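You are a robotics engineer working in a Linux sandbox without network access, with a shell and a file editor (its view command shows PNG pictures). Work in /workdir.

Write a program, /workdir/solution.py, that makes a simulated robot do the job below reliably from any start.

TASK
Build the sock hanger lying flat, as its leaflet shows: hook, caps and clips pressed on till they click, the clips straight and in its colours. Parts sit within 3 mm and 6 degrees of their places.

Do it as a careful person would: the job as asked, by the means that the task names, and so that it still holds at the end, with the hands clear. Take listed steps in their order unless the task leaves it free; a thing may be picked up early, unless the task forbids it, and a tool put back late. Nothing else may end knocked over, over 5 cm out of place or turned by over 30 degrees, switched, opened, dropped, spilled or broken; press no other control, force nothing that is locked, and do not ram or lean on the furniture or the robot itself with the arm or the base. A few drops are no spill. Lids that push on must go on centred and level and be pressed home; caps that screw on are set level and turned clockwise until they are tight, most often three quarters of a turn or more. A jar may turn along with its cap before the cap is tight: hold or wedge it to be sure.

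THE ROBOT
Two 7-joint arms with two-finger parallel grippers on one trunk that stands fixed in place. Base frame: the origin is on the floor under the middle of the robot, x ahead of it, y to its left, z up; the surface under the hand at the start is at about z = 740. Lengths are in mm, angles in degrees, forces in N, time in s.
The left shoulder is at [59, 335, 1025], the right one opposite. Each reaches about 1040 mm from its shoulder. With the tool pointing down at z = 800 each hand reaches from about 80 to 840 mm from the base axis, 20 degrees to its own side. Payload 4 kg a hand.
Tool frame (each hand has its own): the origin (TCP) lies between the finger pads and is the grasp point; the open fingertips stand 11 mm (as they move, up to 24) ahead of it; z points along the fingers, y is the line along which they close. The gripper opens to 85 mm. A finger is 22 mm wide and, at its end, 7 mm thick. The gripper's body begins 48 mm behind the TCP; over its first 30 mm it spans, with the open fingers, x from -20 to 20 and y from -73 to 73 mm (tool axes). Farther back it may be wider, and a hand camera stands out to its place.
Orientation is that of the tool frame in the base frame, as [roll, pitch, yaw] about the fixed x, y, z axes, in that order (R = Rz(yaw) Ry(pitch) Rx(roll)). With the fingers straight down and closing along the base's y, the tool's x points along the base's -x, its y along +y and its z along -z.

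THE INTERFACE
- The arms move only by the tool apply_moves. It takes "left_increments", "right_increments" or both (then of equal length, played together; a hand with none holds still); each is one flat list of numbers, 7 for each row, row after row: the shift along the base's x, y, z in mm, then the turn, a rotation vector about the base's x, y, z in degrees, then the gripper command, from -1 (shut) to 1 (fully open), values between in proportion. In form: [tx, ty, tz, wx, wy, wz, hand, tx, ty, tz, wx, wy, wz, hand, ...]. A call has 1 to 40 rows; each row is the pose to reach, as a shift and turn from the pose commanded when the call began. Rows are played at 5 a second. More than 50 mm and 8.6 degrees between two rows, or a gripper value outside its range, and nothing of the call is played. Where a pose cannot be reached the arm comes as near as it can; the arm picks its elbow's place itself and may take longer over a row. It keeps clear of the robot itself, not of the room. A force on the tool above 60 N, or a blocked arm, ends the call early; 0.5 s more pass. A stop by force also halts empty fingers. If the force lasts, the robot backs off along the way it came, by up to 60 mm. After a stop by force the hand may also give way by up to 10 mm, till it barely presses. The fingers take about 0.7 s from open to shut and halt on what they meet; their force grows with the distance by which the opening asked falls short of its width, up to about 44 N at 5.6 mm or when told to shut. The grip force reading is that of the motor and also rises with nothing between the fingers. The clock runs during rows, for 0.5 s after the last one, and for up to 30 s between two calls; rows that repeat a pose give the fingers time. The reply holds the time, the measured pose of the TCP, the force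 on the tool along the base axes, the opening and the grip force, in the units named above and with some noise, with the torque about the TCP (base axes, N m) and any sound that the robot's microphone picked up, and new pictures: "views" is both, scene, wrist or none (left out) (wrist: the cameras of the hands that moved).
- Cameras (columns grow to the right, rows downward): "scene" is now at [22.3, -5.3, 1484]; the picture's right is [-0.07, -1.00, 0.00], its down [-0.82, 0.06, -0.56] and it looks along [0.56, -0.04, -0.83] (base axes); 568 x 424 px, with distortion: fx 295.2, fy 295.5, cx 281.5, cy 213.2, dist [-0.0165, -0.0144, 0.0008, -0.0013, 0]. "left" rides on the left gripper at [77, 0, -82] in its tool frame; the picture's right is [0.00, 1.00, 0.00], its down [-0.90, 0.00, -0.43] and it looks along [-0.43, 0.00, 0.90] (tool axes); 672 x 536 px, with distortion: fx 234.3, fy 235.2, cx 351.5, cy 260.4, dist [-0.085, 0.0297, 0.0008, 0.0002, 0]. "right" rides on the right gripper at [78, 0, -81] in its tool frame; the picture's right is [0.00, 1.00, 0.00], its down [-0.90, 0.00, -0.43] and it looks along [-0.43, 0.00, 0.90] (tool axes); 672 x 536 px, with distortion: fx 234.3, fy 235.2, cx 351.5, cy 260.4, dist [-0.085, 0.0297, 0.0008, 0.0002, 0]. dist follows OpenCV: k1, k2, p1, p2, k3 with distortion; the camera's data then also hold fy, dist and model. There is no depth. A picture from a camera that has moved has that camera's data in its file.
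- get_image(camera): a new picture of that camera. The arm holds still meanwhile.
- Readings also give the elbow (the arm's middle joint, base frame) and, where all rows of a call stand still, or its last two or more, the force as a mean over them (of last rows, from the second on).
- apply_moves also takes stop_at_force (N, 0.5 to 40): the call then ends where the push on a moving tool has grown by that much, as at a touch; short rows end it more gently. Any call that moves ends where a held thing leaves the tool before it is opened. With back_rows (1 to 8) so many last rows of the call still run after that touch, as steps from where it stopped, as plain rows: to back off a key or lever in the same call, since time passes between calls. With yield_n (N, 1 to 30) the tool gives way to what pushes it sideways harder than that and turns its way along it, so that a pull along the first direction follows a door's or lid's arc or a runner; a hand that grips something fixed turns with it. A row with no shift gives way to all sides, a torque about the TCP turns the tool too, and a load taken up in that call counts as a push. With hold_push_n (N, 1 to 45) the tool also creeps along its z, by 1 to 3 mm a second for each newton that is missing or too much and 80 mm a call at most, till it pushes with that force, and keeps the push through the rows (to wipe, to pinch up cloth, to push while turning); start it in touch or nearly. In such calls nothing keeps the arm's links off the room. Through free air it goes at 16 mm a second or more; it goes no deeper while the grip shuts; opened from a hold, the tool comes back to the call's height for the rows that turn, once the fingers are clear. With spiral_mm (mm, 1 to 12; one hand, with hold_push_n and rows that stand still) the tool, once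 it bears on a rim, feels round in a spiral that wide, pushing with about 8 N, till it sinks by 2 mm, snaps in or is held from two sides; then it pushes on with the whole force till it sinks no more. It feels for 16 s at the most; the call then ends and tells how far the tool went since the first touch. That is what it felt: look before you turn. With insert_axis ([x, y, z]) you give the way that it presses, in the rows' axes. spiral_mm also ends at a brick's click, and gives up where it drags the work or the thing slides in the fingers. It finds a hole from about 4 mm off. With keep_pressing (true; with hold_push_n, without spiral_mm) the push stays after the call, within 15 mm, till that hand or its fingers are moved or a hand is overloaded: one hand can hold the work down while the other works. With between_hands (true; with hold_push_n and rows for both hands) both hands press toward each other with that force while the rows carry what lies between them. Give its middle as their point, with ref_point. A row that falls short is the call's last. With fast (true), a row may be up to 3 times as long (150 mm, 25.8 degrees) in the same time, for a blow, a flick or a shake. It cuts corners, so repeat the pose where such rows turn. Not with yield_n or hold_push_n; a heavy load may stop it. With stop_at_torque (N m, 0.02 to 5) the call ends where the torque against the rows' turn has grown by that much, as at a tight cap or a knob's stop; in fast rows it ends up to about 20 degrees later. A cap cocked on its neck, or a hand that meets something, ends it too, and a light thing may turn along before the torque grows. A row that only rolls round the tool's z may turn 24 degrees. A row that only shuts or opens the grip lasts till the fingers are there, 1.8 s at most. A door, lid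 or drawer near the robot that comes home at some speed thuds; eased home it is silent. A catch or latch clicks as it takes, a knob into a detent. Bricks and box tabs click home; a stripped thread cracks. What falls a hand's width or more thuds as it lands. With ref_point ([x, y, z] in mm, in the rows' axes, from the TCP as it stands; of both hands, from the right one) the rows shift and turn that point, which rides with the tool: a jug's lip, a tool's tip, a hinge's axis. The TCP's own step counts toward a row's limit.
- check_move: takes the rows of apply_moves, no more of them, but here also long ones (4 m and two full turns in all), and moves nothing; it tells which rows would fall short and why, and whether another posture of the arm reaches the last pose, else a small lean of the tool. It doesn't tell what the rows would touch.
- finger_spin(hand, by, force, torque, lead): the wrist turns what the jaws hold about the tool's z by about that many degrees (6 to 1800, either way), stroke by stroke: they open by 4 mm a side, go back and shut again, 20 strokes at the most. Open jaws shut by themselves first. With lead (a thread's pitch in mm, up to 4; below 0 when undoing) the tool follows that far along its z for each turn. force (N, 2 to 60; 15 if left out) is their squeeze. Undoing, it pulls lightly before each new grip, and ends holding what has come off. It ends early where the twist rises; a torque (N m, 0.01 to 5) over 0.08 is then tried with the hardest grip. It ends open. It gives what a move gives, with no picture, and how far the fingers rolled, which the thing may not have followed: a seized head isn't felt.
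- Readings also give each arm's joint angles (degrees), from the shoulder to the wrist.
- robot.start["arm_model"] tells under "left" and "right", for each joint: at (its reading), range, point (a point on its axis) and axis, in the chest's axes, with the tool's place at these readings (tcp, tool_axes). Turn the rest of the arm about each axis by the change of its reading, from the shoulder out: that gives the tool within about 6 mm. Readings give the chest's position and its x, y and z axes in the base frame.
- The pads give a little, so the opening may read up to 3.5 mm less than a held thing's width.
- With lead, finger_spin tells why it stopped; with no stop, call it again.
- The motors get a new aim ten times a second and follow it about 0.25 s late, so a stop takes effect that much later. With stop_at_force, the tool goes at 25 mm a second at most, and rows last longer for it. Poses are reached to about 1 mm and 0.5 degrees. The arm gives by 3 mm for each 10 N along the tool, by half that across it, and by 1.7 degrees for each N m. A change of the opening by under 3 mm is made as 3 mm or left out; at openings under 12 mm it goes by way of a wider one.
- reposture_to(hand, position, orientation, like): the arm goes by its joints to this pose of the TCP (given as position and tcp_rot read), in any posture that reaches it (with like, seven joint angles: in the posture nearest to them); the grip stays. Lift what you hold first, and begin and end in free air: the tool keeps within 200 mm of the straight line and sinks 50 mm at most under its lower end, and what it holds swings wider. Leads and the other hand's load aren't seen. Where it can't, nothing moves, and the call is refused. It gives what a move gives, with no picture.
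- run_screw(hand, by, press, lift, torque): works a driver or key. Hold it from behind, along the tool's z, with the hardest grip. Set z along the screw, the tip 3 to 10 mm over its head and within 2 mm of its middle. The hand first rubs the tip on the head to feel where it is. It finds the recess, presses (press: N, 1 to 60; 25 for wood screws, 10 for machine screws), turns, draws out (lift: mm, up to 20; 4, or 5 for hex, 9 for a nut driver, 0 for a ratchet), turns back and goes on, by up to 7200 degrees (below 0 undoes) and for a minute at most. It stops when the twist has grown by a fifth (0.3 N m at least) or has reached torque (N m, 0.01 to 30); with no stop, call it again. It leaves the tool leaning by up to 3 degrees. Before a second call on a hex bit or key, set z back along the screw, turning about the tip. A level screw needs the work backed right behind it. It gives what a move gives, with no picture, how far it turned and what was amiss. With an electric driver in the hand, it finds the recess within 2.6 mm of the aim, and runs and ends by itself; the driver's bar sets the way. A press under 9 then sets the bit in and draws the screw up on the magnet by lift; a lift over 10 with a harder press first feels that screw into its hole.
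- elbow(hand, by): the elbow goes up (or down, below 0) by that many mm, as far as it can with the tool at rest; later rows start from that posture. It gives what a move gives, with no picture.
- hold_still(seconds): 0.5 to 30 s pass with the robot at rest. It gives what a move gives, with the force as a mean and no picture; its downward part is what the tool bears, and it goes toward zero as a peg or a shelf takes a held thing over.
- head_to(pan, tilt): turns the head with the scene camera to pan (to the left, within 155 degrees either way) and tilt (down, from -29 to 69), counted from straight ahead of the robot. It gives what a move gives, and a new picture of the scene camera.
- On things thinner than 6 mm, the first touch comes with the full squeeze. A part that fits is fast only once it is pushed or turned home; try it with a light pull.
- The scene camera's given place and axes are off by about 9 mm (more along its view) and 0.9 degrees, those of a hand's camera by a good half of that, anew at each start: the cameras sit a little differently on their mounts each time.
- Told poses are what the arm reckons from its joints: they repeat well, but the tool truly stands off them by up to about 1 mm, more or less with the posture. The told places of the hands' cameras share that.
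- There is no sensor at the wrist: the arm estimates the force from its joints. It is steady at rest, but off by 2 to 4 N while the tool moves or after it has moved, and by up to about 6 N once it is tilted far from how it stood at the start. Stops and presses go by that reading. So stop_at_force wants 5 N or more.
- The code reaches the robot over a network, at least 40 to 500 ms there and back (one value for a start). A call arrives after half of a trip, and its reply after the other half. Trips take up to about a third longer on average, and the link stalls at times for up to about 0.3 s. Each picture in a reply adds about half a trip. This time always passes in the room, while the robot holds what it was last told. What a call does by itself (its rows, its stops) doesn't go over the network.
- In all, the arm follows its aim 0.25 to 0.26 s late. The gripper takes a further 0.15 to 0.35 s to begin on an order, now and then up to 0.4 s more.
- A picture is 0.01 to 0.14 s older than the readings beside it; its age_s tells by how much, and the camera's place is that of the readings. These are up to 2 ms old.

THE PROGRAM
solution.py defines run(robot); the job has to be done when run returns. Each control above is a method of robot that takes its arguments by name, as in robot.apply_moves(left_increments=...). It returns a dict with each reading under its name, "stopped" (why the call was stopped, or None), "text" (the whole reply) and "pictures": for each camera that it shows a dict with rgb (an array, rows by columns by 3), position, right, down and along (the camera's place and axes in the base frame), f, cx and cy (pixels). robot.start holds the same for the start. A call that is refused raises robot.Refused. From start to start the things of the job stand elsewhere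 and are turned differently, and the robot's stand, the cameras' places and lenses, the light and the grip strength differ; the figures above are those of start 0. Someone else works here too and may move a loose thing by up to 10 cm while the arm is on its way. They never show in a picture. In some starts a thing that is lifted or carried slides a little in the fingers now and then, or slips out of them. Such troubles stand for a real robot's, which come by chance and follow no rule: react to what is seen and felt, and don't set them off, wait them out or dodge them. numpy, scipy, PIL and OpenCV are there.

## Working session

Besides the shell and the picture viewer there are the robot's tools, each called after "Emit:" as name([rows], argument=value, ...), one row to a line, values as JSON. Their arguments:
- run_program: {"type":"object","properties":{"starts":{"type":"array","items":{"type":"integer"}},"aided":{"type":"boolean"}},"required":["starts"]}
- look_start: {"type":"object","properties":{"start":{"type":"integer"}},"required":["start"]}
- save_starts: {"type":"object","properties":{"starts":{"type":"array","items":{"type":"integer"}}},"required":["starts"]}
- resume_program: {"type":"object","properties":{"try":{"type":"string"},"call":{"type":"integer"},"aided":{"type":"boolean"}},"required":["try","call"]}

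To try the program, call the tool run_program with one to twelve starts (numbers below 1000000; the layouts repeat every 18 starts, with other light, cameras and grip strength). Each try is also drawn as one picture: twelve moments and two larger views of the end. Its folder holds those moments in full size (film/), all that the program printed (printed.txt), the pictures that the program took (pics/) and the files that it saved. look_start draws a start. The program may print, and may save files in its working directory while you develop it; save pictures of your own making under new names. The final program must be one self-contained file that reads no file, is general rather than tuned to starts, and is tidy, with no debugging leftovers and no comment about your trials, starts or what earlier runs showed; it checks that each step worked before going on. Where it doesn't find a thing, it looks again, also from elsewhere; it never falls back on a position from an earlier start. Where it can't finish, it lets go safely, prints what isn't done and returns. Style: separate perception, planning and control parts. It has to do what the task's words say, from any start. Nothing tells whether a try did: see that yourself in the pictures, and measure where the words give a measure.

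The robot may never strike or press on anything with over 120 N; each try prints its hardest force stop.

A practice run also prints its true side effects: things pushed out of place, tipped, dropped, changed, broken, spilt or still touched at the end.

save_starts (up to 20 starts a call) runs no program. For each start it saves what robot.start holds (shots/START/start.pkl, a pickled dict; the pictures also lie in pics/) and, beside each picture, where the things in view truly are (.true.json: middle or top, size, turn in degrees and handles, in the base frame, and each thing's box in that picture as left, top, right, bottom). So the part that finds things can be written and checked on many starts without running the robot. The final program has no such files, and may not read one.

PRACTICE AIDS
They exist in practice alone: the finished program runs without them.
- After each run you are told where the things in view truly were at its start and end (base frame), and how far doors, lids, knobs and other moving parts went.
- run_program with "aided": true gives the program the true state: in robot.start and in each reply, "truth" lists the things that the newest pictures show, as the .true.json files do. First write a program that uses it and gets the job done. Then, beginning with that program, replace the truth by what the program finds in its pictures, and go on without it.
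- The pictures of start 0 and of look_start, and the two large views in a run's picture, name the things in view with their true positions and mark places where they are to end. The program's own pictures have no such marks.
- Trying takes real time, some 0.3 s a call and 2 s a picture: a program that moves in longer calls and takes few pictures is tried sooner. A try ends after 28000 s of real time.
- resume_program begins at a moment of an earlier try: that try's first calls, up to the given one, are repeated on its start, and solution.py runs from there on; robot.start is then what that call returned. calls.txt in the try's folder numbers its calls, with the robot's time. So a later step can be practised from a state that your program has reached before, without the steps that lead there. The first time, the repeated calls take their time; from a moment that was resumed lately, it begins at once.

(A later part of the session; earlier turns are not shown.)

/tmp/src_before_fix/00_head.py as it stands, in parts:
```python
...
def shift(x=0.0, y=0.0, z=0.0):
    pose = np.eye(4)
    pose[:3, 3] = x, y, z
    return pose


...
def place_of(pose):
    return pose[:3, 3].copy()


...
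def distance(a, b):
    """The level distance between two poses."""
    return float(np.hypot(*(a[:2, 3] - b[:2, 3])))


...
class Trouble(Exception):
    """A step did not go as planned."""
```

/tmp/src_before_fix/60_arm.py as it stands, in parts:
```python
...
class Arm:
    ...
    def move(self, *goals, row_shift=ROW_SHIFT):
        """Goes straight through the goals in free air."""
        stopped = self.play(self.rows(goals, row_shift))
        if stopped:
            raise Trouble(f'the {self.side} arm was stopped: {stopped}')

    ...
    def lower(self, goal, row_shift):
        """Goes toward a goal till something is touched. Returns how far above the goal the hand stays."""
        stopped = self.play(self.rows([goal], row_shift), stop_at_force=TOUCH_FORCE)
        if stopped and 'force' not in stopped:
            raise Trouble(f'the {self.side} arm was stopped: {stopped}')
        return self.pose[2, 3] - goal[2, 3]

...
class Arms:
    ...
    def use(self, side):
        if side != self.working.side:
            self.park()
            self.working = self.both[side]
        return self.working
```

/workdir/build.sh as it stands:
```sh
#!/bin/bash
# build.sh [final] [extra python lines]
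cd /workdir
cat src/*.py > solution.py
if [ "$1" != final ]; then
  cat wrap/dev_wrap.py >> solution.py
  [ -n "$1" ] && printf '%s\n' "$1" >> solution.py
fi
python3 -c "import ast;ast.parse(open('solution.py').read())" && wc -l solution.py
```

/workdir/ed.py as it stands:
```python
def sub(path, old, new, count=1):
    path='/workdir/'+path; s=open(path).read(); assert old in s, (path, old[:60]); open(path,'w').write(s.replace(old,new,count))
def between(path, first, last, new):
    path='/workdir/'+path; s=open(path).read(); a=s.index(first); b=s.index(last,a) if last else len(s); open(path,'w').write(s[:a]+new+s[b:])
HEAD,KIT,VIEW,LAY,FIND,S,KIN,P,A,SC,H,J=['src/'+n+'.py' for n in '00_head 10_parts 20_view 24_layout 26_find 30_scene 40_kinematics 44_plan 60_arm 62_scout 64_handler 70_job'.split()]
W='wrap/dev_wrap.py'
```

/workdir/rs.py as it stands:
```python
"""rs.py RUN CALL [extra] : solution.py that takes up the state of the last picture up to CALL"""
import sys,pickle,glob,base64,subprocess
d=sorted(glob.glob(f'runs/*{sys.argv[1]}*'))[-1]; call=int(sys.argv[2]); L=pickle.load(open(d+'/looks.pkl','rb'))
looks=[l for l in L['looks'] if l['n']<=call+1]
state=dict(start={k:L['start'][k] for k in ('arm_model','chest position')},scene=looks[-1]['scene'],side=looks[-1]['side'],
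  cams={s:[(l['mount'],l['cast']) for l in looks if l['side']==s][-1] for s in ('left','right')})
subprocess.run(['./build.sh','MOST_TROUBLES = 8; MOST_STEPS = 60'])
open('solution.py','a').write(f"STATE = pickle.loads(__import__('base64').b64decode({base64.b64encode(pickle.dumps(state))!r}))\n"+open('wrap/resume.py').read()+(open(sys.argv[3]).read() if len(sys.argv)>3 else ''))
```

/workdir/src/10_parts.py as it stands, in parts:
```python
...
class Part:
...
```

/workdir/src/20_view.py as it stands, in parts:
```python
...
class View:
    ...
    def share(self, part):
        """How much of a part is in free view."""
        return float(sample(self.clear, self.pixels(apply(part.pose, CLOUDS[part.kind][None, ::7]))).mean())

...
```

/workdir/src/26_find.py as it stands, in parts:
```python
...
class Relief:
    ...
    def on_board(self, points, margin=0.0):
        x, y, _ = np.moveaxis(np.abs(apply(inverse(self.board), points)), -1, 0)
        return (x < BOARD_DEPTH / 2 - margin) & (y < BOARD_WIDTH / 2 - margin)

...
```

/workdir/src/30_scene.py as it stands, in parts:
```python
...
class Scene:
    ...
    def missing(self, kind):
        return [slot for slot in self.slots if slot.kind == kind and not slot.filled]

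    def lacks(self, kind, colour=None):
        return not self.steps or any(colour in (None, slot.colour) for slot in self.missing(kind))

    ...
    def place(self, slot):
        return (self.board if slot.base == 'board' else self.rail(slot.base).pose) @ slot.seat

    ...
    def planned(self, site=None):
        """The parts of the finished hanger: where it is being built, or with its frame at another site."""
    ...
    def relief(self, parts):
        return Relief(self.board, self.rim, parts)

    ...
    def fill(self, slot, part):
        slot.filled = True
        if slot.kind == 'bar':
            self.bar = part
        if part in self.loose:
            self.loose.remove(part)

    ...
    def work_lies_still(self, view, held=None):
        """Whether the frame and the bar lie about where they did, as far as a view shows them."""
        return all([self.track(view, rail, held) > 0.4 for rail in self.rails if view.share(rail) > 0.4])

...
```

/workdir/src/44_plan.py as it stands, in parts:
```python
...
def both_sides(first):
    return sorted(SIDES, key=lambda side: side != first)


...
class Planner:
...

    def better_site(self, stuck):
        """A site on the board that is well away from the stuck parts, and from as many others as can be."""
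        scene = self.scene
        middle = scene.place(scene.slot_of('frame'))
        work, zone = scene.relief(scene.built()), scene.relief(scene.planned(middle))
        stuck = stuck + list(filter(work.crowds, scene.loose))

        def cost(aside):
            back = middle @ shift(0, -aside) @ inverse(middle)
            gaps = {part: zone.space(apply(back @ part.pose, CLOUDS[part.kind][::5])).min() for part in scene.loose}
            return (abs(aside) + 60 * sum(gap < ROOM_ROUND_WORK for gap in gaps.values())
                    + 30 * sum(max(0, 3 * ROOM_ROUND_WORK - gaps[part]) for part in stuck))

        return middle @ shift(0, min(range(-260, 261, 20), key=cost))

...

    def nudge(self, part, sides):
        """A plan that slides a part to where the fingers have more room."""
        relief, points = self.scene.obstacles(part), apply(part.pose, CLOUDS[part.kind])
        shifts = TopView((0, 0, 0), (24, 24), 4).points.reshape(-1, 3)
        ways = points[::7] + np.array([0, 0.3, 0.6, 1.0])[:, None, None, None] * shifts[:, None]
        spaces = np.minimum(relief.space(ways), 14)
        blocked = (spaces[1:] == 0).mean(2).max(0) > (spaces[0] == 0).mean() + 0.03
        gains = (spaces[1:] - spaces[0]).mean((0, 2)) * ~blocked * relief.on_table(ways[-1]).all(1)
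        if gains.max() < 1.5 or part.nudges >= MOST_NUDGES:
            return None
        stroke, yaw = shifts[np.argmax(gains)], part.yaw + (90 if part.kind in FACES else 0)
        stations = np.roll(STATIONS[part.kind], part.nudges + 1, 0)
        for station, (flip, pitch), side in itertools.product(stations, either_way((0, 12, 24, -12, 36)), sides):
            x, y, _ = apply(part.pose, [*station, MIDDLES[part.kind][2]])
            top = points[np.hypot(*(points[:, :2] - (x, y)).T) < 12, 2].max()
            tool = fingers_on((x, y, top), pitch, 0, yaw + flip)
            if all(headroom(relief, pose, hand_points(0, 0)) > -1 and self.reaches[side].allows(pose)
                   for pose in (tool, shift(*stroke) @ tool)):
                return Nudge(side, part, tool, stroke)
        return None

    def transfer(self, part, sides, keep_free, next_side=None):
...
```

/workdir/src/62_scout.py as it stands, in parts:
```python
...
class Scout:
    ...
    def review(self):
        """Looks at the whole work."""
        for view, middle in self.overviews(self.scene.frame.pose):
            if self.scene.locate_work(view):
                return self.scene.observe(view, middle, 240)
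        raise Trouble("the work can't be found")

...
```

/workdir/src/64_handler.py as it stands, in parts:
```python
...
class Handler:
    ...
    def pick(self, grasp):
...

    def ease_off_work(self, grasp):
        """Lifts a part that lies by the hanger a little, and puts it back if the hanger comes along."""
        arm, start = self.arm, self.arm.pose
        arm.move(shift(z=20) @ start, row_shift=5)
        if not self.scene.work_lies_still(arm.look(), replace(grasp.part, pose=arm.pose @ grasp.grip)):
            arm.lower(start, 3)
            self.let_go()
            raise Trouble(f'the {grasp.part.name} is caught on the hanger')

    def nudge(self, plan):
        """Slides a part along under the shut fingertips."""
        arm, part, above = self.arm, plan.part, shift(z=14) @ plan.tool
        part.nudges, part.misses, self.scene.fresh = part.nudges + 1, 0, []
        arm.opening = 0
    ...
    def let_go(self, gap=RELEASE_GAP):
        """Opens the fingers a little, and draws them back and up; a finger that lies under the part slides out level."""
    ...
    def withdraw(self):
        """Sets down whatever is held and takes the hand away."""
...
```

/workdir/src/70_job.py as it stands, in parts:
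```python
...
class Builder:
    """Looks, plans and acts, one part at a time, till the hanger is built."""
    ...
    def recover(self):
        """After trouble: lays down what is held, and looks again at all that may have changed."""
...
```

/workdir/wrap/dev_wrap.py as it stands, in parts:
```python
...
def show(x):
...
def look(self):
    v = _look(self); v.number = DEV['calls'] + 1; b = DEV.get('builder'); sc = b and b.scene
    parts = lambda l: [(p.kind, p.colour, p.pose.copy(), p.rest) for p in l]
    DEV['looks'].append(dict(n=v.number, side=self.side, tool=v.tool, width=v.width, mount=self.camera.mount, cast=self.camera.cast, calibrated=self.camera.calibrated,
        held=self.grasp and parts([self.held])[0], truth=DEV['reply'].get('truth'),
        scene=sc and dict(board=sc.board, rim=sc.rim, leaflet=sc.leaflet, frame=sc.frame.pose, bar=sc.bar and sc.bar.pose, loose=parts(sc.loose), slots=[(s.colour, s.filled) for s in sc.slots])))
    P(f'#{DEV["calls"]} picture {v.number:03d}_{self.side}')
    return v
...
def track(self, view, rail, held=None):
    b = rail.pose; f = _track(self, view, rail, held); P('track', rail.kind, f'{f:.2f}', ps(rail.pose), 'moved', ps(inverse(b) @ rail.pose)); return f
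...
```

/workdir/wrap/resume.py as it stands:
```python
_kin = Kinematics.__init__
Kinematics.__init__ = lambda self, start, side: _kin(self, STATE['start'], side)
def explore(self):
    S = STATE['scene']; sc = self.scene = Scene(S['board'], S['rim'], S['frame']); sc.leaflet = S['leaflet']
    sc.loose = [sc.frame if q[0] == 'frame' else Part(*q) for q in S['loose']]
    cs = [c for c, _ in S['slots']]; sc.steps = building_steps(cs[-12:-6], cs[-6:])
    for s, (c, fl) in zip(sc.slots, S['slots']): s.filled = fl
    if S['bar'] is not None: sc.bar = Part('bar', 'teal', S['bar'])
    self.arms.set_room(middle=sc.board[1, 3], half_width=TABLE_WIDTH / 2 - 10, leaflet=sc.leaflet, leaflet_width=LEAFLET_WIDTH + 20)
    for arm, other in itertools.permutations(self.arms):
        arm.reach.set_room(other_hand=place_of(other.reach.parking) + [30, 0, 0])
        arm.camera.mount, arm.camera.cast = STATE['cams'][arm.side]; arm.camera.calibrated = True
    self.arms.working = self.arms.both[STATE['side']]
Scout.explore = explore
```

Emit:
resume_program(try="023_start10", call=456)

```text
start 10: the program ran to its end; ended at 980 s after 131 calls; force stops 0; side effects: none; picture: runs/031_start10/film.png
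truly, at the start (base frame, mm): white hanger frame middle [665.0, 35.0, 760.0], turned -90.0 degrees; teal hanger bar middle [479.0, 35.0, 760.0], turned -90.0 degrees; grey hanger link middle [773.0, 480.0, 754.0], turned -71.0 degrees; grey hanger link middle [758.0, -413.0, 753.0], turned 75.0 degrees; teal hanger hook middle [834.0, -217.0, 747.0], turned -142.0 degrees; black press cap middle [745.0, 304.0, 755.0], turned -25.0 degrees; black press cap middle [825.0, 202.0, 746.0], turned -53.0 degrees; black press cap middle [800.0, -19.0, 746.0], turned 57.0 degrees; black press cap middle [717.0, -206.0, 755.0], turned 111.0 degrees; red hanger clip middle [602.0, 216.0, 756.0], turned 8.0 degrees; yellow hanger clip middle [456.0, -301.0, 756.0], turned -46.0 degrees; blue hanger clip middle [545.0, 297.0, 756.0], turned 18.0 degrees; blue hanger clip middle [563.0, -81.0, 756.0], turned -41.0 degrees; yellow hanger clip middle [505.0, -409.0, 756.0], turned -152.0 degrees; red hanger clip middle [600.0, 416.0, 756.0], turned 1.0 degrees; blue hanger clip middle [482.0, -218.0, 756.0], turned -98.0 degrees
truly, at the end (base frame, mm): white hanger frame middle [791.0, 47.0, 760.0], turned -70.0 degrees; teal hanger bar middle [682.0, 7.0, 761.0], turned -70.0 degrees; grey hanger link middle [671.0, 163.0, 766.0], turned -70.0 degrees; grey hanger link middle [773.0, -119.0, 766.0], turned 110.0 degrees; teal hanger hook middle [846.0, 66.0, 756.0], turned -70.0 degrees; black press cap middle [716.0, 180.0, 770.0], turned -5.0 degrees; black press cap middle [626.0, 146.0, 770.0], turned -31.0 degrees; black press cap middle [728.0, -136.0, 770.0], turned 106.0 degrees; black press cap middle [818.0, -103.0, 770.0], turned 130.0 degrees; red hanger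 clip middle [696.0, 135.0, 756.0], turned -70.0 degrees; yellow hanger clip middle [712.0, 92.0, 756.0], turned -70.0 degrees; blue hanger clip middle [743.0, 5.0, 756.0], turned -70.0 degrees; blue hanger clip middle [727.0, 48.0, 756.0], turned -70.0 degrees; yellow hanger clip middle [653.0, -28.0, 756.0], turned -70.0 degrees; red hanger clip middle [774.0, -82.0, 756.0], turned -70.0 degrees; blue hanger clip middle [685.0, -114.0, 756.0], turned -70.0 degrees
Trouble: the left arm was stopped: stopped in row 8 (left hand): the held thing left the tool; the commanded pose is now the measured one
The sock hanger is built.
```

```bash
cd /workdir && cat > /tmp/e.py <<'E'
from ed import *
between(H, "    def ease_off_work(self, grasp):", "    def nudge(", '''    def ease_off_work(self, grasp):
        """Lifts a part that lies by the hanger a little, and puts it back if the hanger comes along."""
        arm, scene, part, start = self.arm, self.scene, grasp.part, self.arm.pose
        arm.move(shift(z=20) @ start, row_shift=5)
        if scene.work_lies_still(arm.look(), replace(part, pose=arm.pose @ grasp.grip)):
            return
        arm.lower(start, 3)
        self.let_go()
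        if part.slot and distance(part.pose, scene.place(part.slot)) < 4:  # it was pressed home, though not heard
            scene.fill(part.slot, part)
        raise Trouble(f'the {part.name} is caught on the hanger')

''')
E
python3 /tmp/e.py; cat > tx/phantom.py <<'E'
def build(self):
    sc = self.scene
    self.scout.review()
    for name in ("the bar's clip 2", "the frame's clip 3", "the hook", "the bar's clip 5"):
        slot = [s for s in sc.slots if s.name == name][0]
        try:
            slot.filled = False
            part = Part(slot.kind, slot.colour, sc.place(slot), slot=slot); sc.loose.append(part)
            plan = self.planner.transfer(part, both_sides('left'), sc.planned())
            P('PHANTOM', name, show(plan))
            self.arms.use(plan.side)
            self.handler.pick(plan.grasp)
            P('NOT CAUGHT')
            self.handler.withdraw(); slot.filled = True
            self.scout.review()
        except Trouble as t:
            self.recover()
            P('FILLED', slot.filled)
Builder.build = build
E
python3 rs.py 025_start35 559 tx/phantom.py
```

```text
2783 solution.py
```

Emit:
resume_program(try="025_start35", call=559)

```text
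start 35: the program ran to its end; ended at 1163 s after 57 calls; force stops 0; side effects: none; picture: runs/032_start35/film.png
truly, at the start (base frame, mm): white hanger frame middle [665.0, 35.0, 760.0], turned -90.0 degrees; teal hanger bar middle [497.0, 11.0, 760.0], turned -105.0 degrees; grey hanger link middle [806.0, 415.0, 753.0], turned -106.0 degrees; grey hanger link middle [898.0, -227.0, 746.0], turned -121.0 degrees; teal hanger hook middle [725.0, -382.0, 756.0], turned 91.0 degrees; black press cap middle [769.0, 259.0, 755.0], turned -116.0 degrees; black press cap middle [804.0, 337.0, 746.0], turned -173.0 degrees; black press cap middle [707.0, -196.0, 755.0], turned -119.0 degrees; black press cap middle [799.0, -57.0, 746.0], turned -121.0 degrees; red hanger clip middle [497.0, 290.0, 756.0], turned 169.0 degrees; yellow hanger clip middle [475.0, -248.0, 756.0], turned -101.0 degrees; blue hanger clip middle [593.0, 173.0, 756.0], turned -163.0 degrees; blue hanger clip middle [580.0, -404.0, 756.0], turned 155.0 degrees; yellow hanger clip middle [419.0, -348.0, 749.0], turned -101.0 degrees; red hanger clip middle [597.0, 333.0, 756.0], turned 164.0 degrees; blue hanger clip middle [597.0, -20.0, 756.0], turned 17.0 degrees
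truly, at the end (base frame, mm): white hanger frame middle [676.0, 34.0, 760.0], turned -92.0 degrees; teal hanger bar middle [557.0, 36.0, 769.0], turned -92.0 degrees; grey hanger link middle [607.0, 185.0, 766.0], turned 90.0 degrees; grey hanger link middle [594.0, -114.0, 782.0], turned -91.0 degrees; teal hanger hook middle [734.0, 32.0, 756.0], turned -91.0 degrees; black press cap middle [655.0, 185.0, 770.0], turned -118.0 degrees; black press cap middle [559.0, 186.0, 771.0], turned -175.0 degrees; black press cap middle [794.0, -241.0, 748.0], turned 60.0 degrees; black press cap middle [546.0, -113.0, 788.0], turned -124.0 degrees; red hanger clip middle [613.0, -80.0, 756.0], turned -91.0 degrees; yellow hanger clip middle [518.0, 14.0, 766.0], turned -93.0 degrees; blue hanger clip middle [595.0, -56.0, 756.0], turned -89.0 degrees; blue hanger clip middle [617.0, 59.0, 756.0], turned -92.0 degrees; yellow hanger clip middle [520.0, 60.0, 764.0], turned -93.0 degrees; red hanger clip middle [620.0, 150.0, 756.0], turned -91.0 degrees; blue hanger clip middle [616.0, 12.0, 756.0], turned -91.0 degrees
Not done: the bar's clip 2, the bar's clip 6
```

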